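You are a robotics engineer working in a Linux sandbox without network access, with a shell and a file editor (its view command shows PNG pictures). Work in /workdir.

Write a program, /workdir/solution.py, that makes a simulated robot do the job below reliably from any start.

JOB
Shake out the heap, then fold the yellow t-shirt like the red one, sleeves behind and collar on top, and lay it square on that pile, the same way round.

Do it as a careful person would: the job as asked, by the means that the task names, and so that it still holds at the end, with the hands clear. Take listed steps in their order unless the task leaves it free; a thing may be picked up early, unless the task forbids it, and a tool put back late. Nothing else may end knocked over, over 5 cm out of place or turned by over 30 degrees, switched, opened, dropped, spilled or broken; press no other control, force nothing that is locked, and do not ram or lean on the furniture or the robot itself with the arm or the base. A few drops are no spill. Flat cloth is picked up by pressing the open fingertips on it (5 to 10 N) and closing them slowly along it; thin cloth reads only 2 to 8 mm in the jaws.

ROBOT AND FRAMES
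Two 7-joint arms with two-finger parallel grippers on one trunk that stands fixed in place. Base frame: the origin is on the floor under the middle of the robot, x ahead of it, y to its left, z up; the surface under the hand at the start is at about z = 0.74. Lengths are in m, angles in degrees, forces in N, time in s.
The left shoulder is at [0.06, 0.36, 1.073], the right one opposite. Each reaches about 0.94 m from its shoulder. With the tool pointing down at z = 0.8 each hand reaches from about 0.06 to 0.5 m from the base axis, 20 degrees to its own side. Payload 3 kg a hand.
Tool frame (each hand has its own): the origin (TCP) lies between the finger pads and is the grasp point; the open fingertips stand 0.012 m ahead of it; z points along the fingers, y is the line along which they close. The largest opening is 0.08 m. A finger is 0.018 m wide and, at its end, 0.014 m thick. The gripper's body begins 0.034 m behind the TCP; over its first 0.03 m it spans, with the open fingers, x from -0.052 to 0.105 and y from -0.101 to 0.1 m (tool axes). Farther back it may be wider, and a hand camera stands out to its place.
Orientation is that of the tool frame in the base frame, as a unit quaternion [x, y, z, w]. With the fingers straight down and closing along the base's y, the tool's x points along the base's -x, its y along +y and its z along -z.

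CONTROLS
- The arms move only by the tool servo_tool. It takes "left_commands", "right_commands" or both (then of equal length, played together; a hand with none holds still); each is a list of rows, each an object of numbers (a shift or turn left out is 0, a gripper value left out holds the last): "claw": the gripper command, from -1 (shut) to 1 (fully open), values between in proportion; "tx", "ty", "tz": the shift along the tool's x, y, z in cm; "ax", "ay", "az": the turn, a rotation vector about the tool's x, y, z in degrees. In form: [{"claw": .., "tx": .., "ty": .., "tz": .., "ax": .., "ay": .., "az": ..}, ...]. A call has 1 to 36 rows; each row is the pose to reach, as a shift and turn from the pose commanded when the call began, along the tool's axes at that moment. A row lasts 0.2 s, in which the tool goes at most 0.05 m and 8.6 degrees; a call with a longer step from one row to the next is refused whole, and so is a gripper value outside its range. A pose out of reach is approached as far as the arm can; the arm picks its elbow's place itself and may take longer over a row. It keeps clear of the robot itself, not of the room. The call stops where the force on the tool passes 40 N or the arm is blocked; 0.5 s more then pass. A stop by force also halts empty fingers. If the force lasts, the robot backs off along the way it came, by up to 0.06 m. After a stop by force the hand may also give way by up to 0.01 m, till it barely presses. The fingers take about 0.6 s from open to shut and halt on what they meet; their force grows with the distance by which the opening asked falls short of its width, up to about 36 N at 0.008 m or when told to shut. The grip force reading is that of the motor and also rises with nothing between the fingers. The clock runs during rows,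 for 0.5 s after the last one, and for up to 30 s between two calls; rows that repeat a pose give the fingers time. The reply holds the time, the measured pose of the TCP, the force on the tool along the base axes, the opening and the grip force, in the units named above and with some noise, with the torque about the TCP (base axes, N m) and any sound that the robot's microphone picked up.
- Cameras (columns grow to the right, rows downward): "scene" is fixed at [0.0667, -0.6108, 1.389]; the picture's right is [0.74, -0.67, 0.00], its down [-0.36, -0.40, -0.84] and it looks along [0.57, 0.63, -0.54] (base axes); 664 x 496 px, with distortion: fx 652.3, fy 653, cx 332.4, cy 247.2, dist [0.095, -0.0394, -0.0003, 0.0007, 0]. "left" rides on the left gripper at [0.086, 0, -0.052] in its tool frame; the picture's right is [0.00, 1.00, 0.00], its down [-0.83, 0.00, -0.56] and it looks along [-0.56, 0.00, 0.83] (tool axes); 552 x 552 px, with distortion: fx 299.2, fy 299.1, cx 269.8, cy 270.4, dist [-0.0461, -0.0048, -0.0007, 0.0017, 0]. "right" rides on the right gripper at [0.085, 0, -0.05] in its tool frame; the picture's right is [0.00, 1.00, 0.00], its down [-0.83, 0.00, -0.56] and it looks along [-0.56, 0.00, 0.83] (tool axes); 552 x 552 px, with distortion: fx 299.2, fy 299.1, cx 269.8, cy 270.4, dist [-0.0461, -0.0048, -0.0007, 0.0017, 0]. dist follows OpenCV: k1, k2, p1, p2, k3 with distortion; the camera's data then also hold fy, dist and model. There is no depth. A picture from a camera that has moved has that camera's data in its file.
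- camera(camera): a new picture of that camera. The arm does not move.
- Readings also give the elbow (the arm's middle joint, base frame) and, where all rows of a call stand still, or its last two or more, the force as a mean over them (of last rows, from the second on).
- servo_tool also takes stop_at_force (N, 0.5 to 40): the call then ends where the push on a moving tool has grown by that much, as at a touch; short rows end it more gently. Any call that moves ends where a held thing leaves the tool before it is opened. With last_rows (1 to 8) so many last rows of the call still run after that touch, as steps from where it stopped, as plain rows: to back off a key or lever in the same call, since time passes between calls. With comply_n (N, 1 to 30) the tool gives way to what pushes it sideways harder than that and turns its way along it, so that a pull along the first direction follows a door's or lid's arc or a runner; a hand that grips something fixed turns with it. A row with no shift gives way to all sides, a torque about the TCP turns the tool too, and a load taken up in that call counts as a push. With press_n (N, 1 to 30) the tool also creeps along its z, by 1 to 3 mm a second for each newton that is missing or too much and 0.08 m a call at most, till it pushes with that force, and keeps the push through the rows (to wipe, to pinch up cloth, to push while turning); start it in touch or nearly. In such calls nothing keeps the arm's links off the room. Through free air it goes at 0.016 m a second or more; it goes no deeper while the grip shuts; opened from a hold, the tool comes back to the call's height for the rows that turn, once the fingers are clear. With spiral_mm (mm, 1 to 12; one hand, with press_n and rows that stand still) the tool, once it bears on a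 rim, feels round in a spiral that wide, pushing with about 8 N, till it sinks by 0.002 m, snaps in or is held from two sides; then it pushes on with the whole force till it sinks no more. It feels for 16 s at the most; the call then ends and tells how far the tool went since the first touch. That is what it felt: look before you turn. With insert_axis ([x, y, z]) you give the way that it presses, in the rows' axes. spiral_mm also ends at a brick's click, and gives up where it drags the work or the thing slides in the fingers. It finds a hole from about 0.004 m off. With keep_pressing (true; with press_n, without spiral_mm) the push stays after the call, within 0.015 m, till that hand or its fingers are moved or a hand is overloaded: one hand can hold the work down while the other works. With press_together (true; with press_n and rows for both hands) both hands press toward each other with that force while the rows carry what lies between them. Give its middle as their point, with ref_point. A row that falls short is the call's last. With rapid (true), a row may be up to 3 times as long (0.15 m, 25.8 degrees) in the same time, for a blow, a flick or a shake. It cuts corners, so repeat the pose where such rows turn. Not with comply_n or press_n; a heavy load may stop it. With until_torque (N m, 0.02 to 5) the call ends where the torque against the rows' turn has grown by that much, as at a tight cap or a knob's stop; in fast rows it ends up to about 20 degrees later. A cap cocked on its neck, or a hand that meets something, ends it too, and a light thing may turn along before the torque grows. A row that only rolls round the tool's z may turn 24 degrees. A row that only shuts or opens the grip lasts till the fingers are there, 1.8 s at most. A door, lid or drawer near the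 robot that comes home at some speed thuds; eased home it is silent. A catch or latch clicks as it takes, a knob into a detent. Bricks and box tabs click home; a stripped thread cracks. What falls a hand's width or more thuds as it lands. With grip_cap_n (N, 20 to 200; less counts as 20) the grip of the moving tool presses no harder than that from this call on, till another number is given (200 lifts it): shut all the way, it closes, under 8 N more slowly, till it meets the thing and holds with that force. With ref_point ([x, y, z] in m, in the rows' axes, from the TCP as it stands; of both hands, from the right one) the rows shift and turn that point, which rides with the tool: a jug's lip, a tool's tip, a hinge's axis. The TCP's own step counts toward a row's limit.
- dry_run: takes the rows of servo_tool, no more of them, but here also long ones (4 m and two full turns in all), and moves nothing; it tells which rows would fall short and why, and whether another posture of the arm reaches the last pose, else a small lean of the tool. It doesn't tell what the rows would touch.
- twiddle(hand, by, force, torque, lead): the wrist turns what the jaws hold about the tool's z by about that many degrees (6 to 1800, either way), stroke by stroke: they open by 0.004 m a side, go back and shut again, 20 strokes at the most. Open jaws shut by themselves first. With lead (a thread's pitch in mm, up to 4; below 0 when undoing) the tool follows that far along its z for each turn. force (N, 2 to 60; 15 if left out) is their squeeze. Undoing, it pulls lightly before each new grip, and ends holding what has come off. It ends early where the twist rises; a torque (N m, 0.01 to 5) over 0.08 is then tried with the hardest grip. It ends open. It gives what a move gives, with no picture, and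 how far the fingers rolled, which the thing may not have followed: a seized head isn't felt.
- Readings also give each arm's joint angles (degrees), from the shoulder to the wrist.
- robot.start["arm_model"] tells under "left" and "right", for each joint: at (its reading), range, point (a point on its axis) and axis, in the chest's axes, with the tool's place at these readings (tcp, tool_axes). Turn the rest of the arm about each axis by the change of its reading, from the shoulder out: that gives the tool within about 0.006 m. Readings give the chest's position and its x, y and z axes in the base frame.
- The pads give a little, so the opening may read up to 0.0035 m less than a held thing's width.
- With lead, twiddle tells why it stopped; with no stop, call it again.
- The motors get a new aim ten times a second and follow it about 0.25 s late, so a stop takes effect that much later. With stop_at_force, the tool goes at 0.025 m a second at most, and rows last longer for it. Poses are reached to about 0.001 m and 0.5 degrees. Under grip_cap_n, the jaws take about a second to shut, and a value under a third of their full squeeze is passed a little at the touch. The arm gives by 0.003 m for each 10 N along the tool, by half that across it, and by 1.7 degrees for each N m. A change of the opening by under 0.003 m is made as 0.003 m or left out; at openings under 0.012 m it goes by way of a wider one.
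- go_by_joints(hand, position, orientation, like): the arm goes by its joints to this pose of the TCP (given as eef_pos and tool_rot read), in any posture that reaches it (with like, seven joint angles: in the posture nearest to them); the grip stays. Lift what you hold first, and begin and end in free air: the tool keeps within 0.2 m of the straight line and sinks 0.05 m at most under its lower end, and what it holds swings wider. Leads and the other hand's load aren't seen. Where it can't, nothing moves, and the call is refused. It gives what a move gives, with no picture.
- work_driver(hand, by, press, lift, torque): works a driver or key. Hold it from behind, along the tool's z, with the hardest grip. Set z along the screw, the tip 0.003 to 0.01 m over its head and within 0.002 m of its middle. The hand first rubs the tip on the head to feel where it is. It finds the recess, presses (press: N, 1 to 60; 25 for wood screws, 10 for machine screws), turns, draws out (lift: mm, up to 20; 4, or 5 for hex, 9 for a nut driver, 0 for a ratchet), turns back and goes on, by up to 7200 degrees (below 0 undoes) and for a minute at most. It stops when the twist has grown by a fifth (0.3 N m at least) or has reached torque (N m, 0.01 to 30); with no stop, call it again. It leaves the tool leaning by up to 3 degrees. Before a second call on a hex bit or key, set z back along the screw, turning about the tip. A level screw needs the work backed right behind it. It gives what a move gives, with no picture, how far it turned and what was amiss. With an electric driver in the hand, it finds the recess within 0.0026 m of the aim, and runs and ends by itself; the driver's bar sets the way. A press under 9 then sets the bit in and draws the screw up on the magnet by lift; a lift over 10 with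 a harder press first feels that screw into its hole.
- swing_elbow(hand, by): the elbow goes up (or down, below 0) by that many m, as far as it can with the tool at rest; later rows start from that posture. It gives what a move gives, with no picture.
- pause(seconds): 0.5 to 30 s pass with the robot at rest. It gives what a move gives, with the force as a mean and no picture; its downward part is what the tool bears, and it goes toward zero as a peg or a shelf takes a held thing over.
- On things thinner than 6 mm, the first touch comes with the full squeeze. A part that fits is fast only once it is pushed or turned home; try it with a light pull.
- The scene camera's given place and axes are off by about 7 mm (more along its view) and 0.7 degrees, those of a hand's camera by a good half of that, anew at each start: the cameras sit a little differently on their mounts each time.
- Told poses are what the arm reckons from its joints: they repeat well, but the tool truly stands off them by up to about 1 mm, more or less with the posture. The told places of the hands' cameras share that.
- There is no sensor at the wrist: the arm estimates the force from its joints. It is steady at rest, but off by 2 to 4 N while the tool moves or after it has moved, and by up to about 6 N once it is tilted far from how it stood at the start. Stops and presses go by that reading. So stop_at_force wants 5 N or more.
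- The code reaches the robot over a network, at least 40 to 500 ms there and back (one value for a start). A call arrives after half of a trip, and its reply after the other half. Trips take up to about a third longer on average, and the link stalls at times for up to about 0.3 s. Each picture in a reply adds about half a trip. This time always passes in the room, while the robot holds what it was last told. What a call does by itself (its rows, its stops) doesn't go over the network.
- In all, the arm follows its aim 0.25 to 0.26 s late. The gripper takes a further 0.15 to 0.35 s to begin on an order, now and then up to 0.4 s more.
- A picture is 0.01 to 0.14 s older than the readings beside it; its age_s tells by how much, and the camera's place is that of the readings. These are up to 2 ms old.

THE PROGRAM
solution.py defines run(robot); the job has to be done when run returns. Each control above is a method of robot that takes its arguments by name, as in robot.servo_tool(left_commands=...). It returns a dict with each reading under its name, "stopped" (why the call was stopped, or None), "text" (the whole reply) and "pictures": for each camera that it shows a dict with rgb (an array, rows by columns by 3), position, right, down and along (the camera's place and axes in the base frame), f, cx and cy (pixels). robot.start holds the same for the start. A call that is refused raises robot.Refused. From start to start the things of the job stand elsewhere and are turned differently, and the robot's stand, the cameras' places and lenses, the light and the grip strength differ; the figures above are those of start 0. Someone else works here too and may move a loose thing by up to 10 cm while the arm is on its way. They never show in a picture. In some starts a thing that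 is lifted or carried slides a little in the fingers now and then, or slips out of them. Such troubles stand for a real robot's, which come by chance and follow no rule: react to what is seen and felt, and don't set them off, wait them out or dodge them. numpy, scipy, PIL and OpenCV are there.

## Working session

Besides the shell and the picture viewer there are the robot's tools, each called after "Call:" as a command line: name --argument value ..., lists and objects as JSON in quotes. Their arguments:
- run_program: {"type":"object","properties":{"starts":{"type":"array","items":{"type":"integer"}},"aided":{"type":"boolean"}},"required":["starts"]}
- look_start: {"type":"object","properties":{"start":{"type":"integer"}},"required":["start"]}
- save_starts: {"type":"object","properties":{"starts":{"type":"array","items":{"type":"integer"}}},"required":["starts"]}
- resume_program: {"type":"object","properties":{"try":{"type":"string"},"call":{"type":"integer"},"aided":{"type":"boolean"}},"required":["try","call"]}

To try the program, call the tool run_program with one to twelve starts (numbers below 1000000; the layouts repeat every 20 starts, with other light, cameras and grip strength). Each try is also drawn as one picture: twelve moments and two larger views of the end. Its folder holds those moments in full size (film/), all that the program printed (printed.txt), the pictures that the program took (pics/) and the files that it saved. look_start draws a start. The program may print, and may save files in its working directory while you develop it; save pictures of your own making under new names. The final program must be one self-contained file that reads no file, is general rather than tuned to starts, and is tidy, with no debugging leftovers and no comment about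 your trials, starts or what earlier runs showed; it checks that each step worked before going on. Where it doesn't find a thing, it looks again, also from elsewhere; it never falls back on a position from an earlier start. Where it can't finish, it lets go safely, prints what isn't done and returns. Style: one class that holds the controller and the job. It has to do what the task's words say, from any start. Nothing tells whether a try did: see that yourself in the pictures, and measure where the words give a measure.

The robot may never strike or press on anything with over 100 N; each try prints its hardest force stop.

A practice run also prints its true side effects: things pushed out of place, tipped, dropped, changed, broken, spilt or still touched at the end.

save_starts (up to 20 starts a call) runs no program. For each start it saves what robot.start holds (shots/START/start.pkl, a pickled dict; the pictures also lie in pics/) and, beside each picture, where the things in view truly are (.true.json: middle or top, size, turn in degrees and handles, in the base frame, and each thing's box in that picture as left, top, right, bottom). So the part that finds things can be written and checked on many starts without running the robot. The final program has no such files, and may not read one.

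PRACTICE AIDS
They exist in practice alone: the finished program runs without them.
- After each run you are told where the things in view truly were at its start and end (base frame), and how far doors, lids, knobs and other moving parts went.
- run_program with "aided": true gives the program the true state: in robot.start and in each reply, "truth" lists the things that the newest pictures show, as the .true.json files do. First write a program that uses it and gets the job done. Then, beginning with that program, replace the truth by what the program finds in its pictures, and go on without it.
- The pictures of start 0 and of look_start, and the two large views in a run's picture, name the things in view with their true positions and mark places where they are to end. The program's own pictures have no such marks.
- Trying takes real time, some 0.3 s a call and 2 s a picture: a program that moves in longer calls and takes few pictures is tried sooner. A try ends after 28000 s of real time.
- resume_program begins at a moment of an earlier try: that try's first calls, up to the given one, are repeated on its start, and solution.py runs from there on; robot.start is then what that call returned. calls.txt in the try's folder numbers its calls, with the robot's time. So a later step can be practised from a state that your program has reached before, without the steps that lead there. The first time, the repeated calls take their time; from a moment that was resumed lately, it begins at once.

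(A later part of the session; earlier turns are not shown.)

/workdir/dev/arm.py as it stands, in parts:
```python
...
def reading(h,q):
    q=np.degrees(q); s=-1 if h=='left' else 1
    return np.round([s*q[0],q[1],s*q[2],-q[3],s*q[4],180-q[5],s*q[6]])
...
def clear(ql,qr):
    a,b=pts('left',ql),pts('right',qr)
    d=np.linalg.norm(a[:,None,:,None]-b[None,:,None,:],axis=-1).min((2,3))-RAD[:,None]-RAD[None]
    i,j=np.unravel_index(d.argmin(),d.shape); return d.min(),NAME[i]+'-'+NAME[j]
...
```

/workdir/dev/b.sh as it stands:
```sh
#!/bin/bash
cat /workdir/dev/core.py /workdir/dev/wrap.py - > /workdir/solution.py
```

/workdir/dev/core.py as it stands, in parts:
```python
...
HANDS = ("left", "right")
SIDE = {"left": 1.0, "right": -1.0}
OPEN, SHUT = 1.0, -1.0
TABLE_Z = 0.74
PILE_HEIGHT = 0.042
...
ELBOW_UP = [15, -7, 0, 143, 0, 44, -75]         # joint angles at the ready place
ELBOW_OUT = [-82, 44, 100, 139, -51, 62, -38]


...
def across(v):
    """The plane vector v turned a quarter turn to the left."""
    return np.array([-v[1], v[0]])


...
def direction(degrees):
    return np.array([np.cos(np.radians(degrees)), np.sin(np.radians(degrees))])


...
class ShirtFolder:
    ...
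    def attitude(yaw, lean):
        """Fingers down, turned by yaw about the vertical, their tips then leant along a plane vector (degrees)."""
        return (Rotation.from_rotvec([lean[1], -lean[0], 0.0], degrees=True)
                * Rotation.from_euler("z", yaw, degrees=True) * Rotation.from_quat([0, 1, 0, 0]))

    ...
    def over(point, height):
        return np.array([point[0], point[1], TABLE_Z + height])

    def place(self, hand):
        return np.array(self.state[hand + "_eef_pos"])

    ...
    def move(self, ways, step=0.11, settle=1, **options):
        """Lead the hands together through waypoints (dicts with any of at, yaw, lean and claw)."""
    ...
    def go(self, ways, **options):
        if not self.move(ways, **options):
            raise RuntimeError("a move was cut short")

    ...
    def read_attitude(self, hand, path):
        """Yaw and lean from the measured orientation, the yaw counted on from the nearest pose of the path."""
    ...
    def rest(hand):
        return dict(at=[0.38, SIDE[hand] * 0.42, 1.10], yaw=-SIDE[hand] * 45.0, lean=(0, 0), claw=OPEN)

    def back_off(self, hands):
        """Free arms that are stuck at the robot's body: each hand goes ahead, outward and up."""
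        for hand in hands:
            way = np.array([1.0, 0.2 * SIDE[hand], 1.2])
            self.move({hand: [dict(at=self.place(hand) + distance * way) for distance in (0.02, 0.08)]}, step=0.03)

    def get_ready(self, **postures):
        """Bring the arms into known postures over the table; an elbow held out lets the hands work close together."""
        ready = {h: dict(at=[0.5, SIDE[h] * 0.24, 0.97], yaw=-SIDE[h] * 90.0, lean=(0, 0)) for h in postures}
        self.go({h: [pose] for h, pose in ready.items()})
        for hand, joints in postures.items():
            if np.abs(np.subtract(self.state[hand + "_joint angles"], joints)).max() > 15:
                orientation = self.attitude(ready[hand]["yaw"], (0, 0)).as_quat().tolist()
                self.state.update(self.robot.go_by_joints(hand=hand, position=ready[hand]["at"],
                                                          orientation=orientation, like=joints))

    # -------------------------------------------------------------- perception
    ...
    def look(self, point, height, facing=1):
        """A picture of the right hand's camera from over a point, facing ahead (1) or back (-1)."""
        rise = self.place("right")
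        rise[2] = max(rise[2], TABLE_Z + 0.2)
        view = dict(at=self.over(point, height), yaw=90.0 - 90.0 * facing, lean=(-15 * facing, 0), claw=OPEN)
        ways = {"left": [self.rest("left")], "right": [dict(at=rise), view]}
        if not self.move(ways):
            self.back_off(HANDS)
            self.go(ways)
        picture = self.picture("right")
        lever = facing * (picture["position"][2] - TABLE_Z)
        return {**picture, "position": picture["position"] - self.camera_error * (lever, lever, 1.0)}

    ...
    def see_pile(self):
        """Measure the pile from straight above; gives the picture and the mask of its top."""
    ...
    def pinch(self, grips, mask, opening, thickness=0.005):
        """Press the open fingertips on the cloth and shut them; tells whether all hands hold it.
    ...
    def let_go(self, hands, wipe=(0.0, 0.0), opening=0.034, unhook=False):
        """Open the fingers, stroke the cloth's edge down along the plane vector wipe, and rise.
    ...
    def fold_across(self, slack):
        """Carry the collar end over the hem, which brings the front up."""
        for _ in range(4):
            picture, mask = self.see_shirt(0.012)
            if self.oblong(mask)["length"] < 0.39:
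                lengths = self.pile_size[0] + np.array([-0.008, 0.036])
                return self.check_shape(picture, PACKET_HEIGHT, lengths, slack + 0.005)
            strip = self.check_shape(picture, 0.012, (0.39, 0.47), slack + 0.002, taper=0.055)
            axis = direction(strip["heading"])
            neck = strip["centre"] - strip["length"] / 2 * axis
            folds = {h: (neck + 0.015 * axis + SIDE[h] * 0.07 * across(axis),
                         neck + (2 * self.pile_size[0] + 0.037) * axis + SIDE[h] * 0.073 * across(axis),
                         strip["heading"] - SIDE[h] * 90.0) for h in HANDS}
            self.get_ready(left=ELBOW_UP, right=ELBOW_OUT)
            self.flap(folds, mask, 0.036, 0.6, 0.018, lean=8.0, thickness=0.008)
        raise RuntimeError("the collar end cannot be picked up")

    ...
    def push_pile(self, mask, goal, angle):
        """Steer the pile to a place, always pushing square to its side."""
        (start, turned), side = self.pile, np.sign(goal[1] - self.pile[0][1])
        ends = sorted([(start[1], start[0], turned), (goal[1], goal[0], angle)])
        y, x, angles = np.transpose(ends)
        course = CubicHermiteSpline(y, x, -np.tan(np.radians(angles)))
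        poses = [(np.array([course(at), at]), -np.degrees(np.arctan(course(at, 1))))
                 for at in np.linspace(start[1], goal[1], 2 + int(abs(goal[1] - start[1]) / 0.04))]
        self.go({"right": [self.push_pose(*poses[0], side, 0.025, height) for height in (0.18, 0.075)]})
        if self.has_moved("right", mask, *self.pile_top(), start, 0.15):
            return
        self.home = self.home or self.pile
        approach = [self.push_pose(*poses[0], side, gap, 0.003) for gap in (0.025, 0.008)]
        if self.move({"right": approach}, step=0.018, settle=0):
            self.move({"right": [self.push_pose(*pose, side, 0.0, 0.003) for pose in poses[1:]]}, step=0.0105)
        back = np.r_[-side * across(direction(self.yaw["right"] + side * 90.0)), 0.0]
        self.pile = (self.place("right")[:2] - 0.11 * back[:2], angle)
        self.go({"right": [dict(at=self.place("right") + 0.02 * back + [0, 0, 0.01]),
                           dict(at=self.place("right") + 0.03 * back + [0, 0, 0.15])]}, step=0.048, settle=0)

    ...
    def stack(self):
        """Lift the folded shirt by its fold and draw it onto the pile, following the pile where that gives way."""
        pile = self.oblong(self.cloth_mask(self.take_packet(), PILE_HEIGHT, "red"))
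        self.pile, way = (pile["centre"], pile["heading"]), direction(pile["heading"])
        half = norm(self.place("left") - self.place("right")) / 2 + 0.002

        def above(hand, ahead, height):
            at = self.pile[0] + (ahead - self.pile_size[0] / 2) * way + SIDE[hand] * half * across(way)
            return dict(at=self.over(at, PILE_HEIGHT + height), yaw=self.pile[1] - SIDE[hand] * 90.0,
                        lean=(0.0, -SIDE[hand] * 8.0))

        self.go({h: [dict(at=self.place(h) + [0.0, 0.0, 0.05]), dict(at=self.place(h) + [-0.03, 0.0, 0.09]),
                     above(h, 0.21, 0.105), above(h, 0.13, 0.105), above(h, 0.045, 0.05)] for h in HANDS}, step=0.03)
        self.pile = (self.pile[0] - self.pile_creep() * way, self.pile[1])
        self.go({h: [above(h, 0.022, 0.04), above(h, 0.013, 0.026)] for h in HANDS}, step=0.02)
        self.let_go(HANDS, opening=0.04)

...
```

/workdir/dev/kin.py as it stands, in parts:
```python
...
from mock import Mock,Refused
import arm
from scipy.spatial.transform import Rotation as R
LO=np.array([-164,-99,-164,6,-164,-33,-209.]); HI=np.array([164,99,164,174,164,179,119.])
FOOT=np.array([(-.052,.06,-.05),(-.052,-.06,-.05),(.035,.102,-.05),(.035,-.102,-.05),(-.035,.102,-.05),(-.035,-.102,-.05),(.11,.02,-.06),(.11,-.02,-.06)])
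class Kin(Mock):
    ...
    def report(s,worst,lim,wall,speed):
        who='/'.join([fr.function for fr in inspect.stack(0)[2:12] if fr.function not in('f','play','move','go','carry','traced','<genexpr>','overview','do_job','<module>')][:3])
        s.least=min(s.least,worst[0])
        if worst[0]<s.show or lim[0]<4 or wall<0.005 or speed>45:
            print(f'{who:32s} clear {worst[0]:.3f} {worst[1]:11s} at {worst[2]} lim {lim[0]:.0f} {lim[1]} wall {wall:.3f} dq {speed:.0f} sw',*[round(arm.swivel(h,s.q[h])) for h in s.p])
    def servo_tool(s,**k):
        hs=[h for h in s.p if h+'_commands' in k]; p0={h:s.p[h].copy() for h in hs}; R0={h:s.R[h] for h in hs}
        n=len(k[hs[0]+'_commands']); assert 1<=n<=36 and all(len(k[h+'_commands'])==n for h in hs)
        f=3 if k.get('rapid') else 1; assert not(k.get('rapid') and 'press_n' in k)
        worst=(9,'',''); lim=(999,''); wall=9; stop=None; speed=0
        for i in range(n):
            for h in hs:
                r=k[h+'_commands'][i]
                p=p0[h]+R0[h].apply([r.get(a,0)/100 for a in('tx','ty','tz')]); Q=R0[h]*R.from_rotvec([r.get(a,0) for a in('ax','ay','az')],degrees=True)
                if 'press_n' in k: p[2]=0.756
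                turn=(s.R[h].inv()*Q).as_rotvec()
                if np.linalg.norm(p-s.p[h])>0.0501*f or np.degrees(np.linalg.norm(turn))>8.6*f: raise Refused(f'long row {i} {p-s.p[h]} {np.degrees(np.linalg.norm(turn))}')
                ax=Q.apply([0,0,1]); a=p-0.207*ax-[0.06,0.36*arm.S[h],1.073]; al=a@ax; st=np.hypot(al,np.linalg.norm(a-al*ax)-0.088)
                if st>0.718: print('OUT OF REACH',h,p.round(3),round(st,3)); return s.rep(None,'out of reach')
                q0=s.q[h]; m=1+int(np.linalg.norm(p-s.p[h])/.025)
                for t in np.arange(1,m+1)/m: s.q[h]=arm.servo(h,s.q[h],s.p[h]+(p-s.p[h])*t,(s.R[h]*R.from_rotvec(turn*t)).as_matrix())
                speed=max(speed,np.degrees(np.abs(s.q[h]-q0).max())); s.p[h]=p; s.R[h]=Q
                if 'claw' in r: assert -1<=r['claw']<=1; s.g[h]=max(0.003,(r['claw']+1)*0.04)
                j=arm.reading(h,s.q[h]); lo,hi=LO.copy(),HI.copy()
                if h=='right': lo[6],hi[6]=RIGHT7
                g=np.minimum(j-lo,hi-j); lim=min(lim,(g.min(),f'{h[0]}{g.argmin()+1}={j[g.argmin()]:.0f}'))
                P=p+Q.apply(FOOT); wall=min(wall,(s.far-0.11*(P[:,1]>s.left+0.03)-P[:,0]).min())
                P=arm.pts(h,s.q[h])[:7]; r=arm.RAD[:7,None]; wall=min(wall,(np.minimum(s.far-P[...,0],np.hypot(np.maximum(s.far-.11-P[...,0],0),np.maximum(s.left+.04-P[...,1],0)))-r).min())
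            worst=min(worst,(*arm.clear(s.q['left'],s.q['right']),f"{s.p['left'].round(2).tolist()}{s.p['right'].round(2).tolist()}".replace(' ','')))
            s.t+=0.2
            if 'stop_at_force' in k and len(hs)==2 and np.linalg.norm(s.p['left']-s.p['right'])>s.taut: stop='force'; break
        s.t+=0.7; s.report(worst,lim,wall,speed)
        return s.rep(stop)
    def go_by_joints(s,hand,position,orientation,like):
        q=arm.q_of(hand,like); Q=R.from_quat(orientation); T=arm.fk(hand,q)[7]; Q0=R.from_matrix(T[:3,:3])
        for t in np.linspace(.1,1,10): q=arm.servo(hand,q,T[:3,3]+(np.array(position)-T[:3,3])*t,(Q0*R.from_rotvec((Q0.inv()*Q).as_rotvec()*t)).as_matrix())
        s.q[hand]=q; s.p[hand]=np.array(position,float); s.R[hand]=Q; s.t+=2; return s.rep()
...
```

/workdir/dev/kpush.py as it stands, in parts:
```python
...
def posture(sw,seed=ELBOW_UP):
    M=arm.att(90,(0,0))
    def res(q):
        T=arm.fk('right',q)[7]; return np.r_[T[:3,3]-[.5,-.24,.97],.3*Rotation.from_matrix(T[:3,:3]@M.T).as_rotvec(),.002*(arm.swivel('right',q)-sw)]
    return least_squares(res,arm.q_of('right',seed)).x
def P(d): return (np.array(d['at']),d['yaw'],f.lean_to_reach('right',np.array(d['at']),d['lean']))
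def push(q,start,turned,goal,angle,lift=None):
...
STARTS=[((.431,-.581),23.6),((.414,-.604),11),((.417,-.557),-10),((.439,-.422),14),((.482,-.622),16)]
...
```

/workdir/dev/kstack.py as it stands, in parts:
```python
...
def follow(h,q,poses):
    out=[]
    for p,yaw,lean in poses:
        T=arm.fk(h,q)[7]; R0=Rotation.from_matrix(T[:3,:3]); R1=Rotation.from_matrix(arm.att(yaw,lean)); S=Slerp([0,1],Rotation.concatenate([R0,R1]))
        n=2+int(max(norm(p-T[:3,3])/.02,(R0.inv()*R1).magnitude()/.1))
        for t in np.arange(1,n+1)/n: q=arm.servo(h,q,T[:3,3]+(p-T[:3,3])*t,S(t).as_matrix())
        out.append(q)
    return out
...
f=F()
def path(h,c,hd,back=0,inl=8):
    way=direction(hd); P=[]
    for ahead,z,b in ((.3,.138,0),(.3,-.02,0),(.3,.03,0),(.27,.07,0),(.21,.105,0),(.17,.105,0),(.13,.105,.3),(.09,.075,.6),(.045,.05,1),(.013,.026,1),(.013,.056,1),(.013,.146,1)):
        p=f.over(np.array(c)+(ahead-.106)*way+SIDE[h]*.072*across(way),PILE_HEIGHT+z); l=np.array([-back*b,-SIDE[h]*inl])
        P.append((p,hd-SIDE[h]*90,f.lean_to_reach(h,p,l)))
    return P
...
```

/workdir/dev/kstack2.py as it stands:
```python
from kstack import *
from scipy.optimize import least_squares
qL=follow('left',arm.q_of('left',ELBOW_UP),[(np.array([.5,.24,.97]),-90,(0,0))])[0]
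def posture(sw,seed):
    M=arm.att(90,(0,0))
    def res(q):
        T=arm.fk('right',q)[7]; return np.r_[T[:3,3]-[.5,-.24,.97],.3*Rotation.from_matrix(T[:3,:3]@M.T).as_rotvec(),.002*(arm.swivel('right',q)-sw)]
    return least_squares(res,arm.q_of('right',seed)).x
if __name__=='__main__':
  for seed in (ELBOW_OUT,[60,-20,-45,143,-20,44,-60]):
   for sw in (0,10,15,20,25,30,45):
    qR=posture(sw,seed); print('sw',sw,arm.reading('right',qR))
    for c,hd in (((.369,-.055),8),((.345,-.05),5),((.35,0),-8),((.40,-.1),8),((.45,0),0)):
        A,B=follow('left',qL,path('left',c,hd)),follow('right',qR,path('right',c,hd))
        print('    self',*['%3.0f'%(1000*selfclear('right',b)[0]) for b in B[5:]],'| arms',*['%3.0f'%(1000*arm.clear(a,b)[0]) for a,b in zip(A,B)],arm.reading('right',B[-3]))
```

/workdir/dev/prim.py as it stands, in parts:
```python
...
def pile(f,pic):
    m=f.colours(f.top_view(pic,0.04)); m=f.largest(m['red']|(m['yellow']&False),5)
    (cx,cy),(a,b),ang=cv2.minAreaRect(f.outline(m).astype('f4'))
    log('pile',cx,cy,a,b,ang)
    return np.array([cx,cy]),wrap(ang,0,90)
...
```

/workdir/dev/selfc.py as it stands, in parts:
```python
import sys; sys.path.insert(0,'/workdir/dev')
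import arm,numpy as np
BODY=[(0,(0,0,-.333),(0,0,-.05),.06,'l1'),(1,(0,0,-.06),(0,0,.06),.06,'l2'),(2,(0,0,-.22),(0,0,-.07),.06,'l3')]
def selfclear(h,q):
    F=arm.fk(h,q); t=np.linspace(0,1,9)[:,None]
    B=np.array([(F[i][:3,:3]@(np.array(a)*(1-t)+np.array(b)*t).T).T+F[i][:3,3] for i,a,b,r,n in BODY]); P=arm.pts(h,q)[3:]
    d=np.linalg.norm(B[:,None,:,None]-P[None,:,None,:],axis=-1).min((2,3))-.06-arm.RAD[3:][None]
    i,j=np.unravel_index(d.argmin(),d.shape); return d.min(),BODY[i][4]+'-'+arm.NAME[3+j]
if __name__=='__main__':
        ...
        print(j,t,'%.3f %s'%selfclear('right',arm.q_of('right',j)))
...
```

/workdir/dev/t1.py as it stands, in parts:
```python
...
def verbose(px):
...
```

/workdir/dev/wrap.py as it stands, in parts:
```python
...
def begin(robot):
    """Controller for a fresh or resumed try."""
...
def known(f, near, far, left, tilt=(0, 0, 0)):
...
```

```bash
cd /workdir/dev; cat > kpush3.py <<'E'
from kpush import *
import kpush
def mk(lean0):
    def push_pose(centre, angle, side, gap, height):
        way, lean = side * across(direction(angle)), lean0 if side > 0 else 27.0
        cos, sin = direction(lean)
        behind = .171 / 2 + 0.011 + gap + 0.009 * cos + 0.012 * sin
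        return dict(at=f.over(centre - behind * way, height + 0.012 * cos + 0.009 * sin), yaw=angle - side * 90.0, lean=lean * way)
    return push_pose
def L4(e,back): return [P({**e,'at':e['at']+.02*back+[0,0,.01]}),P({**e,'at':e['at']+.03*back+[.04,0,.04]}),P({**e,'at':e['at']+.03*back+[.12,0,.15]})]
q=posture(0)
for lean in (0.01,4,8,12,18,24):
    f.push_pose=mk(lean); print('lean',lean)
    for s,t in STARTS[:3]+[((.40,-.60),30)]:
        print(s,t,end=' ')
        for g,a in (((.364,.021),-5.2),((.35,.03),-8),((.33,.04),-9),((.345,0),0),((.35,-.06),7)):
            J,sc,ex,_=push(q,s,t,g,a,L4); print('| j4 %.0f j5 %.0f j6 %.0f j7 %.0f'%(J[:,3].max(),J[:,4].max(),J[:,5].min(),J[:,6].max()),end=' ')
        print()
E
python kpush3.py
```

```text
lean 0.01
(0.431, -0.581) 23.6 | j4 166 j5 51 j6 -5 j7 126 | j4 167 j5 53 j6 -5 j7 134 | j4 167 j5 53 j6 -5 j7 140 | j4 166 j5 50 j6 -5 j7 122 | j4 165 j5 46 j6 -3 j7 108 
(0.414, -0.604) 11 | j4 165 j5 46 j6 -3 j7 126 | j4 166 j5 49 j6 -5 j7 133 | j4 167 j5 51 j6 -5 j7 140 | j4 165 j5 46 j6 -4 j7 122 | j4 164 j5 42 j6 -2 j7 107 
(0.417, -0.557) -10 | j4 161 j5 29 j6 0 j7 126 | j4 163 j5 32 j6 -1 j7 133 | j4 164 j5 35 j6 -2 j7 138 | j4 162 j5 30 j6 0 j7 121 | j4 162 j5 27 j6 0 j7 106 
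(0.4, -0.6) 30 | j4 168 j5 55 j6 -5 j7 126 | j4 168 j5 51 j6 -6 j7 133 | j4 169 j5 48 j6 -5 j7 139 | j4 168 j5 50 j6 -4 j7 122 | j4 167 j5 53 j6 -4 j7 108 
lean 4
(0.431, -0.581) 23.6 | j4 164 j5 62 j6 -5 j7 122 | j4 165 j5 63 j6 -6 j7 129 | j4 167 j5 63 j6 -7 j7 135 | j4 164 j5 61 j6 -5 j7 116 | j4 163 j5 55 j6 -2 j7 100 
(0.414, -0.604) 11 | j4 163 j5 56 j6 -3 j7 122 | j4 165 j5 60 j6 -5 j7 129 | j4 166 j5 62 j6 -7 j7 135 | j4 164 j5 56 j6 -3 j7 116 | j4 163 j5 51 j6 -1 j7 100 
(0.417, -0.557) -10 | j4 160 j5 39 j6 0 j7 122 | j4 162 j5 43 j6 -1 j7 128 | j4 163 j5 46 j6 -3 j7 134 | j4 161 j5 40 j6 0 j7 115 | j4 161 j5 38 j6 0 j7 100 
(0.4, -0.6) 30 | j4 168 j5 60 j6 -6 j7 122 | j4 168 j5 57 j6 -9 j7 129 | j4 169 j5 53 j6 -8 j7 134 | j4 168 j5 59 j6 -8 j7 116 | j4 166 j5 64 j6 -6 j7 100 
lean 8
(0.431, -0.581) 23.6 | j4 162 j5 79 j6 -5 j7 116 | j4 164 j5 127 j6 -99 j7 49 | j4 166 j5 127 j6 -98 j7 60 | j4 162 j5 77 j6 -5 j7 109 | j4 161 j5 67 j6 -1 j7 93 
(0.414, -0.604) 11 | j4 162 j5 71 j6 -3 j7 116 | j4 163 j5 79 j6 -7 j7 123 | j4 164 j5 129 j6 -97 j7 50 | j4 162 j5 70 j6 -3 j7 109 | j4 161 j5 62 j6 0 j7 93 
(0.417, -0.557) -10 | j4 159 j5 53 j6 -1 j7 116 | j4 160 j5 58 j6 -3 j7 122 | j4 161 j5 64 j6 -5 j7 127 | j4 160 j5 54 j6 -2 j7 108 | j4 159 j5 51 j6 -1 j7 93 
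(0.4, -0.6) 30 | j4 167 j5 83 j6 -16 j7 116 | j4 168 j5 75 j6 -15 j7 123 | j4 168 j5 69 j6 -15 j7 128 | j4 167 j5 131 j6 -96 j7 66 | j4 165 j5 76 j6 -4 j7 93 
lean 12
(0.431, -0.581) 23.6 | j4 161 j5 97 j6 -7 j7 109 | j4 163 j5 133 j6 -97 j7 37 | j4 165 j5 139 j6 -94 j7 51 | j4 161 j5 93 j6 -5 j7 101 | j4 160 j5 78 j6 1 j7 86 
(0.414, -0.604) 11 | j4 160 j5 88 j6 -5 j7 109 | j4 161 j5 132 j6 -97 j7 31 | j4 163 j5 139 j6 -94 j7 42 | j4 160 j5 86 j6 -4 j7 101 | j4 159 j5 74 j6 1 j7 86 
(0.417, -0.557) -10 | j4 157 j5 70 j6 -4 j7 109 | j4 158 j5 82 j6 -9 j7 115 | j4 159 j5 126 j6 -99 j7 62 | j4 158 j5 72 j6 -5 j7 101 | j4 157 j5 65 j6 -1 j7 86 
(0.4, -0.6) 30 | j4 166 j5 132 j6 -97 j7 62 | j4 167 j5 135 j6 -96 j7 70 | j4 168 j5 126 j6 -99 j7 79 | j4 166 j5 130 j6 -96 j7 58 | j4 164 j5 90 j6 -0 j7 86 
lean 18
(0.431, -0.581) 23.6 | j4 160 j5 112 j6 -3 j7 97 | j4 161 j5 127 j6 -99 j7 26 | j4 163 j5 135 j6 -97 j7 41 | j4 160 j5 106 j6 -0 j7 89 | j4 159 j5 87 j6 6 j7 76 
(0.414, -0.604) 11 | j4 159 j5 111 j6 -3 j7 97 | j4 160 j5 126 j6 -99 j7 22 | j4 162 j5 136 j6 -97 j7 29 | j4 159 j5 106 j6 -0 j7 89 | j4 158 j5 86 j6 6 j7 76 
(0.417, -0.557) -10 | j4 155 j5 111 j6 -3 j7 97 | j4 156 j5 126 j6 -100 j7 38 | j4 158 j5 135 j6 -97 j7 38 | j4 156 j5 107 j6 -1 j7 89 | j4 156 j5 85 j6 4 j7 76 
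(0.4, -0.6) 30 | j4 165 j5 125 j6 -101 j7 50 | j4 166 j5 127 j6 -99 j7 59 | j4 167 j5 136 j6 -97 j7 68 | j4 165 j5 113 j6 -1 j7 89 | j4 163 j5 95 j6 6 j7 76 
lean 24
(0.431, -0.581) 23.6 | j4 160 j5 120 j6 6 j7 85 | j4 161 j5 132 j6 4 j7 87 | j4 162 j5 140 j6 3 j7 87 | j4 160 j5 112 j6 8 j7 78 | j4 158 j5 92 j6 14 j7 68 
(0.414, -0.604) 11 | j4 159 j5 119 j6 6 j7 85 | j4 160 j5 132 j6 4 j7 87 | j4 161 j5 140 j6 3 j7 86 | j4 159 j5 112 j6 8 j7 78 | j4 157 j5 92 j6 14 j7 68 
(0.417, -0.557) -10 | j4 154 j5 120 j6 5 j7 85 | j4 155 j5 132 j6 3 j7 87 | j4 157 j5 141 j6 2 j7 86 | j4 155 j5 113 j6 7 j7 78 | j4 154 j5 92 j6 13 j7 68 
(0.4, -0.6) 30 | j4 164 j5 121 j6 6 j7 85 | j4 165 j5 131 j6 4 j7 87 | j4 166 j5 139 j6 4 j7 87 | j4 164 j5 114 j6 8 j7 78 | j4 162 j5 96 j6 13 j7 68 
```

```bash
cd /workdir; python - <<'E'
import re
s=open('dev/kin.py').read()
s=s.replace("import arm\n","import arm\nfrom selfc import selfclear\n",1)
s=s.replace("if worst[0]<s.show or lim[0]<4 or wall<0.005 or speed>45:","sc,j5=s.sc,s.j5\n        if worst[0]<s.show or lim[0]<4 or wall<0.005 or speed>45 or sc<.05 or j5>88:")
s=s.replace("dq {speed:.0f} sw'","dq {speed:.0f} self {sc:.3f} j5 {j5:.0f} sw'")
s=s.replace("stop=None; speed=0\n","stop=None; speed=0; s.sc=9; s.j5=0\n")
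s=s.replace("                g=np.minimum(j-lo,hi-j);","                s.sc=min(s.sc,selfclear(h,s.q[h])[0]); s.j5=max(s.j5,abs(j[4]))\n                g=np.minimum(j-lo,hi-j);")
open('dev/kin.py','w').write(s)
E
bash dev/b.sh </dev/null; for a in "0.262 0.214 -0.6" "0.312 0.167 -0.56"; do echo "== $a"; python dev/mock2.py $a 2>&1 | cut -c1-190; done; cp dev/core8.py solution.py
```

```text
== 0.262 0.214 -0.6
spread/lay_flat/finish           clear 0.343 l7-l7       at [0.32,0.19,0.77][0.32,-0.26,0.77] lim 6 l4=168 wall 0.046 dq 15 self 0.037 j5 85 sw 0 44
let_go/let_go/spread             clear 0.330 l7-l7       at [0.32,0.19,0.86][0.32,-0.26,0.86] lim 4 l4=170 wall 0.349 dq 10 self 0.032 j5 83 sw -3 49
pinch/flap/fold_across           clear 0.082 l7-l7       at [0.31,0.05,0.76][0.31,-0.09,0.76] lim 19 l4=155 wall 0.380 dq 2 self 0.085 j5 90 sw 6 24
push_pile/push/slide_pile        clear 0.371 hand-bulge  at [0.38,0.42,1.1][0.34,-0.12,0.76] lim 13 r4=161 wall 0.351 dq 4 self 0.140 j5 90 sw 5 17
stack/finish/succeeds            clear 0.082 l7-l7       at [0.53,0.05,0.81][0.53,-0.09,0.81] lim 12 l4=162 wall 0.200 dq 6 self 0.042 j5 70 sw 2 29
stack/finish/succeeds            clear 0.082 l7-l7       at [0.25,0.05,0.81][0.25,-0.09,0.81] lim 10 l4=164 wall 0.425 dq 8 self 0.034 j5 77 sw 4 26
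let_go/let_go/stack              clear 0.076 l7-l7       at [0.25,0.05,0.87][0.25,-0.09,0.87] lim 8 l4=166 wall 0.440 dq 14 self 0.032 j5 76 sw -8 41
Trouble: the collar does not show in the middle
Trouble: the shirt lies badly on the pile
Trouble: the shirt lies badly on the pile
Trouble: the shirt lies badly on the pile
Trouble: the shirt lies badly on the pile
Not done: the yellow t-shirt does not lie neatly folded on the pile.
Trouble: the shirt lies badly on the pile
Not done: the pile may not stand where it stood.
stage 30 time 636.2000000000061 least clearance 0.062038304549456705
== 0.312 0.167 -0.56
spread/lay_flat/finish           clear 0.335 l7-bulge    at [0.71,0.14,1.17][0.71,-0.31,1.17] lim 15 r4=159 wall 0.045 dq 18 self 0.055 j5 92 sw 1 43
let_go/let_go/spread             clear 0.352 l7-l7       at [0.37,0.14,0.86][0.37,-0.31,0.86] lim 9 r4=165 wall 0.358 dq 11 self 0.031 j5 92 sw -2 46
look/see_shirt/lay_flat          clear 0.395 l7-bulge    at [0.38,0.42,1.1][0.55,-0.11,1.23] lim 9 r4=165 wall 0.217 dq 29 self 0.045 j5 60 sw 5 -24
spread/lay_flat/finish           clear 0.039 l7-fore2    at [0.4,-0.21,1.16][0.7,-0.21,1.16] lim 16 r2=83 wall 0.068 dq 21 self 0.190 j5 74 sw 4 66
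pinch/flap/fold_across           clear 0.082 l7-l7       at [0.36,0.0,0.76][0.36,-0.14,0.76] lim 24 r4=150 wall 0.367 dq 1 self 0.087 j5 89 sw 5 33
stack/finish/succeeds            clear 0.082 l7-l7       at [0.58,0.0,0.81][0.58,-0.14,0.81] lim 14 r4=160 wall 0.182 dq 5 self 0.047 j5 72 sw 4 34
stack/finish/succeeds            clear 0.082 l7-l7       at [0.3,0.0,0.81][0.3,-0.14,0.81] lim 11 r4=163 wall 0.398 dq 5 self 0.033 j5 78 sw 5 32
let_go/let_go/stack              clear 0.079 l7-l7       at [0.3,0.0,0.84][0.3,-0.14,0.84] lim 8 r4=166 wall 0.412 dq 12 self 0.033 j5 77 sw -4 45
Trouble: the collar does not show in the middle
Trouble: the shirt lies badly on the pile
Trouble: the shirt lies badly on the pile
Trouble: the shirt lies badly on the pile
Trouble: the shirt lies badly on the pile
Not done: the yellow t-shirt does not lie neatly folded on the pile.
Trouble: the shirt lies badly on the pile
Not done: the pile may not stand where it stood.
stage 30 time 636.3000000000061 least clearance 0.0392933648714711
```

```bash
cd /workdir/dev; cat > kstack3.py <<'E'
from kstack2 import *
import itertools
def full(h,near,y,hd,dx=0,dy=0):
    way=direction(hd); end=np.array([near+.262,y]); h3=np.clip(hd,-3,3); c=end+.11*way-.275*direction(h3)+[dx,dy]
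    g=end+.01*way+SIDE[h]*.07*across(way); l=np.array([0,-SIDE[h]*8.])
    W=[(f.over(g+SIDE[h]*.03*across(way),.18)),f.over(g,.08),f.over(g,.02),f.over(g,.07),f.over(g-[.03,0],.11)]
    return [(p,hd-SIDE[h]*90,l) for p in W]+path(h,c,h3)[4:]
for sw in (18,21,24,27,30,45):
    qR=posture(sw,ELBOW_OUT); S=[];A=[];J=[]
    for (near,y),hd,(dx,dy) in itertools.product(((.262,-.03),(.262,.01),(.312,-.08),(.363,0)),(-9,0,9),((0,0),(-.015,-.015))):
        a,b=follow('left',qL,full('left',near,y,hd,dx,dy)),follow('right',qR,full('right',near,y,hd,dx,dy))
        S.append(min(selfclear('right',x)[0] for x in b)); A.append(min(arm.clear(u,v)[0] for u,v in zip(a,b))); J.append(max(arm.reading('right',x)[3] for x in b))
    print(sw,arm.reading('right',qR),'self',np.sort(S)[:6].round(3),'arms',np.sort(A)[:6].round(3),'j4',max(J))
E
python kstack3.py
```

```text
18 [-96.  19. 112. 142. -24.  47. -57.] self [0.067 0.068 0.069 0.07  0.07  0.071] arms [0.065 0.066 0.069 0.071 0.074 0.076] j4 170.0
21 [-93.  21. 109. 142. -27.  48. -55.] self [0.06  0.063 0.064 0.064 0.066 0.067] arms [0.065 0.068 0.069 0.071 0.074 0.076] j4 170.0
24 [-91.  24. 106. 142. -31.  50. -52.] self [0.051 0.055 0.055 0.058 0.058 0.06 ] arms [0.065 0.068 0.069 0.071 0.074 0.076] j4 170.0
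27 [-89.  27. 105. 141. -34.  51. -50.] self [0.044 0.046 0.047 0.048 0.05  0.051] arms [0.065 0.068 0.069 0.071 0.074 0.076] j4 169.0
30 [-87.  30. 103. 141. -37.  53. -47.] self [0.04  0.04  0.041 0.042 0.043 0.044] arms [0.065 0.068 0.069 0.071 0.074 0.076] j4 169.0
45 [-82.  44. 100. 139. -51.  62. -38.] self [0.03  0.03  0.03  0.031 0.031 0.031] arms [0.065 0.068 0.069 0.071 0.074 0.076] j4 167.0
```

```bash
cd /workdir; python - <<'E'
s=open('dev/core.py').read()
def rep(a,b):
    global s
    assert s.count(a)==1,a
    s=s.replace(a,b)
rep('''ELBOW_OUT = [-82, 44, 100, 139, -51, 62, -38]
''','''ELBOW_AJAR = [-90, 25, 106, 142, -32, 50, -51]
ELBOW_OUT = [-82, 44, 100, 139, -51, 62, -38]
''')
rep('''        """Free arms that are stuck at the robot's body: each hand goes ahead, outward and up."""
        for hand in hands:
            way = np.array([1.0, 0.2 * SIDE[hand], 1.2])
            self.move({hand: [dict(at=self.place(hand) + distance * way) for distance in (0.02, 0.08)]}, step=0.03)
''','''        """Free arms that are stuck at the robot's body: each hand goes ahead, outward and up, or its elbow first."""
        for hand in hands:
            way = np.array([1.0, 0.2 * SIDE[hand], 1.2])
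            away = {hand: [dict(at=self.place(hand) + distance * way) for distance in (0.02, 0.08)]}
            if not self.move(away, step=0.03):
                self.state.update(self.robot.swing_elbow(hand=hand, by=0.1))
                self.move(away, step=0.03)
''')
rep('''        self.go({h: [pose] for h, pose in ready.items()})
        for hand, joints in postures.items():
            if np.abs(np.subtract(self.state[hand + "_joint angles"], joints)).max() > 15:
                orientation = self.attitude(ready[hand]["yaw"], (0, 0)).as_quat().tolist()
                self.state.update(self.robot.go_by_joints(hand=hand, position=ready[hand]["at"],
                                                          orientation=orientation, like=joints))
''','''        stuck = not self.move({h: [pose] for h, pose in ready.items()})
        if stuck:
            self.back_off(postures)
        for hand, joints in postures.items():
            if self.place(hand)[2] < TABLE_Z + 0.14:
                raise RuntimeError("an arm is stuck")
            if stuck or np.abs(np.subtract(self.state[hand + "_joint angles"], joints)).max() > 15:
                self.yaw[hand], self.lean[hand] = ready[hand]["yaw"], np.zeros(2)
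                orientation = self.attitude(self.yaw[hand], self.lean[hand]).as_quat().tolist()
                self.state.update(self.robot.go_by_joints(hand=hand, position=ready[hand]["at"],
                                                          orientation=orientation, like=joints))
''')
rep('''            self.back_off(HANDS)
            self.go(ways)
''','''            self.back_off(HANDS)
            self.get_ready(left=ELBOW_UP, right=ELBOW_UP)
            self.go({**ways, "right": [view]})
''')
rep('''            self.get_ready(left=ELBOW_UP, right=ELBOW_OUT)
            if self.pinch(grips, mask, 0.036, 0.012):''','''            self.get_ready(left=ELBOW_UP, right=ELBOW_AJAR)
            if self.pinch(grips, mask, 0.036, 0.012):''')
rep('''        self.go({h: [above(h, 0.022, 0.04), above(h, 0.013, 0.026)] for h in HANDS}, step=0.02)''','''        self.move({h: [above(h, 0.022, 0.04), above(h, 0.013, 0.026)] for h in HANDS}, step=0.02)''')
rep('''        self.go({"right": [dict(at=self.place("right") + 0.02 * back + [0, 0, 0.01]),
                           dict(at=self.place("right") + 0.03 * back + [0, 0, 0.15])]}, step=0.048, settle=0)''','''        self.move({"right": [dict(at=self.place("right") + 0.02 * back + [0, 0, 0.01]),
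                             dict(at=self.place("right") + 0.03 * back + [0, 0, 0.15])]}, step=0.048, settle=0)''')
open('dev/core.py','w').write(s)
E
sed -i '/^def run/,$d' dev/t1.py; cat > dev/t2.py <<'E'
def run(robot):
    px, f = begin(robot); verbose(px)
    k = int(os.getcwd().split('start')[-1])
    f.go({h: [f.rest(h)] for h in HANDS})
    def J(): print('   J', np.round(f.state['right_joint angles']), f.place('right'), f.state['right_elbow'])
    if k == 145:
        known(f, 0.2618, 0.8385, 0.2674, [-0.0064, -0.0062, -0.0007]); f.pile = (np.array([.431, -.581]), 23.6)
        f.get_ready(right=ELBOW_UP); pic, mask = f.see_pile()
        f.push_pile(mask, np.array([.35, .03]), -8.0); J()
        f.see_pile(); J()
    else:
        known(f, 0.2633, 0.8386, 0.2129, [-0.0023, -0.0036, -0.004])
        for c, hd in (((.369, -.055), 8.0), ((.35, -.03), 0.0), ((.335, -.045), 3.0)):
            print('--', c, hd)
            f.get_ready(left=ELBOW_UP, right=ELBOW_OUT if k == 135 else ELBOW_AJAR)
            f.pile, way, half = (np.array(c), hd), direction(hd), .072
            def above(hand, ahead, height):
                at = f.pile[0] + (ahead - f.pile_size[0] / 2) * way + SIDE[hand] * half * across(way)
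                return dict(at=f.over(at, PILE_HEIGHT + height), yaw=f.pile[1] - SIDE[hand] * 90.0, lean=(0.0, -SIDE[hand] * 8.0), claw=SHUT)
            f.move({h: [above(h, .27, .15), above(h, .27, .09), above(h, 0.21, 0.105), above(h, 0.13, 0.105), above(h, 0.045, 0.05)] for h in HANDS}, step=0.03)
            f.move({h: [above(h, 0.022, 0.04), above(h, 0.013, 0.026)] for h in HANDS}, step=0.02)
            f.let_go(HANDS, opening=.04); J()
            f.look(c, .36)
E
sed -i 's/\*\[l for l in r\[.text.\].split(.\\n.) if .reach. in l\]/*[l[l.find("(row"):] for l in r["text"].split("\\n") if "reach" in l]/; s/ e{np.round(r\[h+._elbow.\],2).tolist()}//; s/for h in HANDS if h + ._commands. in k/for h in ("right",) if h + "_commands" in k/' dev/t1.py; cat dev/t1.py; cat dev/t1.py dev/t2.py | bash dev/b.sh
```

```text
import os
def verbose(px):
    g = px.r.servo_tool
    def st(**k):
        r = g(**k)
        print(f"t={r['time']}", *[f"{h[0].upper()}{np.round(r[h+'_eef_pos'],3).tolist()} j{np.round(r[h+'_joint angles']).astype(int).tolist()}".replace(', ', ',') for h in ("right",) if h + "_commands" in k], r['stopped'] or '', *[l[l.find("(row"):] for l in r["text"].split("\n") if "reach" in l])
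        return r
    class R:
        start = px.r.start; Refused = px.r.Refused
        def __getattr__(s, n): return st if n == 'servo_tool' else getattr(r0, n)
    r0 = px.r; px.r = R()
```

Call:
run_program --starts '[145,135,15]' --aided true

```text
start 145: the program ran to its end; ended at 50 s after 24 calls; force stops 0; side effects: tee pile was pushed out of place; picture: runs/051_start145/film.png
truly, at the start (base frame, m): yellow t-shirt middle [0.474, -0.149, 0.772], its own corners (two of the hem, then the upper outer ends) [[0.553, -0.144, 0.741], [0.481, -0.154, 0.741], [0.425, -0.051, 0.741], [0.529, -0.226, 0.741]], the middle of its top edge [0.39, -0.127, 0.745], 20% lying open; folded red t-shirt middle [0.433, -0.584, 0.771], turned -68.0 degrees; folded blue t-shirt middle [0.441, -0.576, 0.75], turned -70.0 degrees; green washing tub middle [0.72, -0.59, 0.782], turned -91.0 degrees
truly, at the end (base frame, m): yellow t-shirt middle [0.484, -0.092, 0.771], its own corners (two of the hem, then the upper outer ends) [[0.552, -0.144, 0.742], [0.479, -0.107, 0.741], [0.455, 0.0, 0.741], [0.483, -0.199, 0.741]], the middle of its top edge [0.437, -0.011, 0.742], 18% lying open; folded red t-shirt middle [0.318, 0.028, 0.771], turned -96.0 degrees; folded blue t-shirt middle [0.324, 0.025, 0.75], turned -96.0 degrees
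t=1.9 R[0.379,-0.42,1.099] j[-1,-43,-8,153,-6,70,-50] 
t=3.7 R[0.5,-0.24,0.97] j[19,-7,-4,143,-1,44,-74] 
t=5.9 R[0.432,-0.581,1.101] j[-10,-14,-17,127,-11,80,-22] 
t=8.5 R[0.483,-0.706,0.828] j[-21,28,-20,119,20,48,12] 
t=10.9 R[0.476,-0.69,0.756] j[-22,36,-17,120,25,39,9] 
t=18.9 R[0.354,-0.355,0.757] j[-6,16,14,162,73,8,19] 
t=25.8 R[0.334,-0.076,0.757] j[16,32,38,138,112,-13,31] 
t=27.7 R[0.33,-0.106,0.907] j[-30,25,81,137,146,-33,-7] 
   J [-30.  25.  81. 137. 146. -33.  -7.] [ 0.3302 -0.1058  0.9074] [0.228, -0.3641, 1.353]
t=28.8 R[0.33,-0.106,0.928] j[-32,16,78,135,163,-32,-25]  (row 1: joint 5, 6 at its end (1 is at the shoulder); short by 0.011 m and 0.0 degrees)
t=31.0 
t=32.0 R[0.334,-0.108,0.935] j[-36,16,81,135,164,-33,-27]  (row 1: joint 5, 6 at its end (1 is at the shoulder); short by 0.007 m and 1.0 degrees)
t=34.2 R[0.342,-0.11,0.946] j[-42,15,86,135,165,-32,-28]  (row 1: joint 5, 6 at its end (1 is at the shoulder); short by 0.01 m and 2.0 degrees)
t=35.2 R[0.354,-0.122,0.95] j[-46,14,88,134,164,-33,-44]  (row 1: joint 5, 6 at its end (1 is at the shoulder); short by 0.007 m and 7.0 degrees)
t=37.5 
t=38.7 R[0.363,-0.125,0.964] j[-54,12,96,134,165,-33,-45]  (row 2: joint 5, 6 at its end (1 is at the shoulder); short by 0.015 m and 2.0 degrees)
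t=40.9 R[0.368,-0.126,0.966] j[-54,13,95,134,164,-33,-45]  (row 1: joint 5, 6 at its end (1 is at the shoulder); short by 0.009 m and 1.0 degrees)
t=49.9 R[0.348,0.032,1.101] j[22,-7,27,120,14,77,43] 
   J [ 22.  -7.  27. 120.  14.  77.  43.] [0.3484 0.0322 1.1007] [0.0798, -0.3119, 1.3951]

start 135: the program ran to its end; ended at 59 s after 26 calls; force stops 0; side effects: none; picture: runs/051_start135/film.png
truly, at the start (base frame, m): yellow t-shirt middle [0.474, -0.199, 0.772], its own corners (two of the hem, then the upper outer ends) [[0.553, -0.194, 0.741], [0.481, -0.204, 0.741], [0.425, -0.101, 0.741], [0.529, -0.276, 0.741]], the middle of its top edge [0.39, -0.177, 0.745], 20% lying open; folded red t-shirt middle [0.451, -0.628, 0.771], turned -89.0 degrees; folded blue t-shirt middle [0.461, -0.624, 0.75], turned -91.0 degrees
truly, at the end (base frame, m): yellow t-shirt middle [0.474, -0.199, 0.772], its own corners (two of the hem, then the upper outer ends) [[0.553, -0.194, 0.741], [0.481, -0.204, 0.741], [0.425, -0.101, 0.741], [0.529, -0.276, 0.741]], the middle of its top edge [0.39, -0.177, 0.745], 20% lying open
t=1.9 R[0.379,-0.421,1.1] j[0,-43,-9,152,-6,70,-50] 
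-- (0.369, -0.055) 8.0
t=3.6 R[0.5,-0.24,0.969] j[20,-7,-4,143,-1,44,-74] 
t=14.2 R[0.319,-0.134,0.832] j[-61,37,80,162,-76,30,-10] 
t=15.1 R[0.319,-0.134,0.832] j[-61,37,80,162,-76,30,-10]  (row 1: the arm would meet the robot's body; short by 0.012 m and 1.0 degrees)
t=16.9 R[0.319,-0.134,0.834] j[-63,40,81,162,-77,33,-9]  (row 5: the arm would meet the robot's body; short by 0.004 m and 0.0 degrees)
t=19.1 
t=21.2 R[0.399,-0.151,0.931] j[-78,49,101,154,-57,51,-29] 
   J [-78.  49. 101. 154. -57.  51. -29.] [ 0.3994 -0.1509  0.9311] [0.1859, -0.566, 1.292]
t=24.0 R[0.369,-0.055,1.1] j[-76,27,124,128,-11,78,56] 
-- (0.35, -0.03) 0.0
t=26.5 R[0.499,-0.24,0.969] j[-80,49,100,139,-55,66,-36] 
t=31.3 R[0.29,-0.101,0.833] j[-54,40,80,161,-79,32,8] 
t=33.6 R[0.258,-0.103,0.808] j[-55,68,77,162,-94,59,14] 
t=35.6 R[0.257,-0.102,0.819] j[-56,67,80,162,-90,61,13]  (row 6: the arm would meet the robot's body; short by 0.019 m and 1.0 degrees)
t=37.7 
t=39.9 R[0.336,-0.118,0.915] j[-66,70,98,155,-71,71,-3] 
   J [-66.  70.  98. 155. -71.  71.  -3.] [ 0.3365 -0.1183  0.9154] [0.253, -0.5951, 1.1931]
t=42.6 R[0.35,-0.03,1.1] j[-55,44,114,126,-26,82,74] 
-- (0.335, -0.045) 3.0
t=45.0 R[0.5,-0.241,0.969] j[-75,73,101,137,-70,86,-27] 
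t=51.9 R[0.28,-0.119,0.832] j[-56,19,87,166,-47,19,-16] 
t=53.4 R[0.246,-0.121,0.808] j[-39,17,76,167,-42,20,-17] 
t=56.0 R[0.247,-0.122,0.929] j[-81,44,121,166,-40,54,-14] 
   J [-81.  44. 121. 166. -40.  54. -14.] [ 0.2466 -0.1219  0.9287] [0.16, -0.5351, 1.33]
t=58.9 R[0.334,-0.044,1.1] j[-86,25,136,132,-5,76,56]

start 15: the program ran to its end; ended at 47 s after 21 calls; force stops 0; side effects: none; picture: runs/051_start15/film.png
truly, at the start (base frame, m): yellow t-shirt middle [0.474, -0.199, 0.772], its own corners (two of the hem, then the upper outer ends) [[0.553, -0.194, 0.741], [0.481, -0.204, 0.741], [0.425, -0.101, 0.741], [0.529, -0.276, 0.741]], the middle of its top edge [0.39, -0.177, 0.745], 20% lying open; folded red t-shirt middle [0.451, -0.628, 0.771], turned -89.0 degrees; folded blue t-shirt middle [0.461, -0.624, 0.75], turned -91.0 degrees
truly, at the end (base frame, m): yellow t-shirt middle [0.474, -0.199, 0.772], its own corners (two of the hem, then the upper outer ends) [[0.553, -0.194, 0.741], [0.481, -0.204, 0.741], [0.425, -0.101, 0.741], [0.529, -0.276, 0.741]], the middle of its top edge [0.39, -0.177, 0.745], 20% lying open
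t=1.6 R[0.38,-0.42,1.1] j[-4,-42,-6,152,-4,70,-52] 
-- (0.369, -0.055) 8.0
t=3.1 R[0.499,-0.24,0.969] j[15,-7,0,144,0,44,-75] 
t=13.5 R[0.319,-0.134,0.834] j[-56,13,82,167,-37,10,-36] 
t=14.9 R[0.287,-0.139,0.807] j[-36,13,65,168,-36,9,-33] 
t=17.5 R[0.288,-0.14,0.928] j[-91,41,122,167,-40,46,-28] 
   J [-91.  41. 122. 167. -40.  46. -28.] [ 0.2875 -0.1395  0.9277] [0.127, -0.5339, 1.341]
t=20.4 R[0.369,-0.054,1.1] j[-93,19,138,128,-2,77,48] 
-- (0.35, -0.03) 0.0
t=22.3 R[0.5,-0.241,0.969] j[-88,28,104,141,-36,52,-48] 
t=26.9 R[0.29,-0.101,0.833] j[-46,10,82,168,-31,7,-24] 
t=28.2 R[0.257,-0.102,0.808] j[-18,11,57,168,-36,6,-16] 
t=30.9 R[0.258,-0.102,0.928] j[-84,39,124,167,-41,43,-11] 
   J [-84.  39. 124. 167. -41.  43. -11.] [ 0.2584 -0.1024  0.9282] [0.1472, -0.514, 1.3479]
t=33.5 R[0.349,-0.029,1.1] j[-85,20,134,128,-3,76,53] 
-- (0.335, -0.045) 3.0
t=35.5 R[0.5,-0.239,0.969] j[-84,36,101,140,-44,56,-43] 
t=40.1 R[0.279,-0.12,0.832] j[-56,18,88,167,-46,18,-18] 
t=41.5 R[0.247,-0.122,0.808] j[-40,17,76,167,-40,19,-18] 
t=43.8 R[0.246,-0.122,0.929] j[-82,44,122,167,-40,53,-14] 
   J [-82.  44. 122. 167. -40.  53. -14.] [ 0.2462 -0.122   0.9287] [0.156, -0.5331, 1.3321]
t=46.6 R[0.336,-0.043,1.099] j[-87,24,136,131,-4,76,55]
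```

```bash
cd /workdir
cat > dev/t3.py <<'E'
def run(robot):
    px, f = begin(robot); verbose(px)
    known(f, 0.2633, 0.8386, 0.2129, [-0.0023, -0.0036, -0.004])
    f.read_attitude('right', [np.r_[f.place('right'), 90.0, 0, 0]])
    print(f.state['right_joint angles'], f.place('right'))
    f.back_off(['right']); print(f.state['right_joint angles'], f.place('right'))
    f.look((.35, -.03), .36)
    print(open('log.txt').read())
E
cat dev/t1.py dev/t3.py | bash dev/b.sh; cat runs/050_start135/calls.txt | tail -n 5; cd dev; cat > kpush4.py <<'E'
from kpush import *
q=posture(0)
for s,t in STARTS[:3]+[((.428,-.581),14),((.40,-.60),30)]:
    print(s,t,end=' ')
    for g,a in (((.364,.01),-3),((.35,.02),-3),((.34,.02),-3),((.364,0),0),((.35,0),0),((.35,-.02),3)):
        J,sc,ex,_=push(q,s,t,g,a); print('| j5 %.0f j6 %.0f j7 %.0f'%(J[:,4].max(),J[:,5].min(),J[:,6].max()),end=' ')
    print()
E
python kpush4.py
```

```text
12 31.5 s servo_tool
13 33.5 s servo_tool
14 35.6 s servo_tool
15 36.6 s servo_tool
16 38.3 s servo_tool
(0.431, -0.581) 23.6 | j5 92 j6 -4 j7 110 | j5 130 j6 -99 j7 37 | j5 134 j6 -97 j7 32 | j5 86 j6 -2 j7 104 | j5 91 j6 -4 j7 103 | j5 85 j6 -2 j7 97 
(0.414, -0.604) 11 | j5 84 j6 -3 j7 110 | j5 89 j6 -6 j7 111 | j5 131 j6 -98 j7 37 | j5 79 j6 -1 j7 104 | j5 84 j6 -3 j7 104 | j5 79 j6 -1 j7 96 
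(0.417, -0.557) -10 | j5 68 j6 -4 j7 108 | j5 72 j6 -5 j7 110 | j5 76 j6 -7 j7 110 | j5 65 j6 -2 j7 103 | j5 70 j6 -4 j7 102 | j5 67 j6 -3 j7 95 
(0.428, -0.581) 14 | j5 82 j6 -3 j7 110 | j5 87 j6 -5 j7 111 | j5 130 j6 -99 j7 41 | j5 77 j6 -1 j7 104 | j5 82 j6 -3 j7 103 | j5 78 j6 -2 j7 96 
(0.4, -0.6) 30 | j5 135 j6 -98 j7 58 | j5 141 j6 -96 j7 64 | j5 137 j6 -96 j7 65 | j5 105 j6 -6 j7 104 | j5 135 j6 -96 j7 56 | j5 100 j6 -6 j7 96 
```

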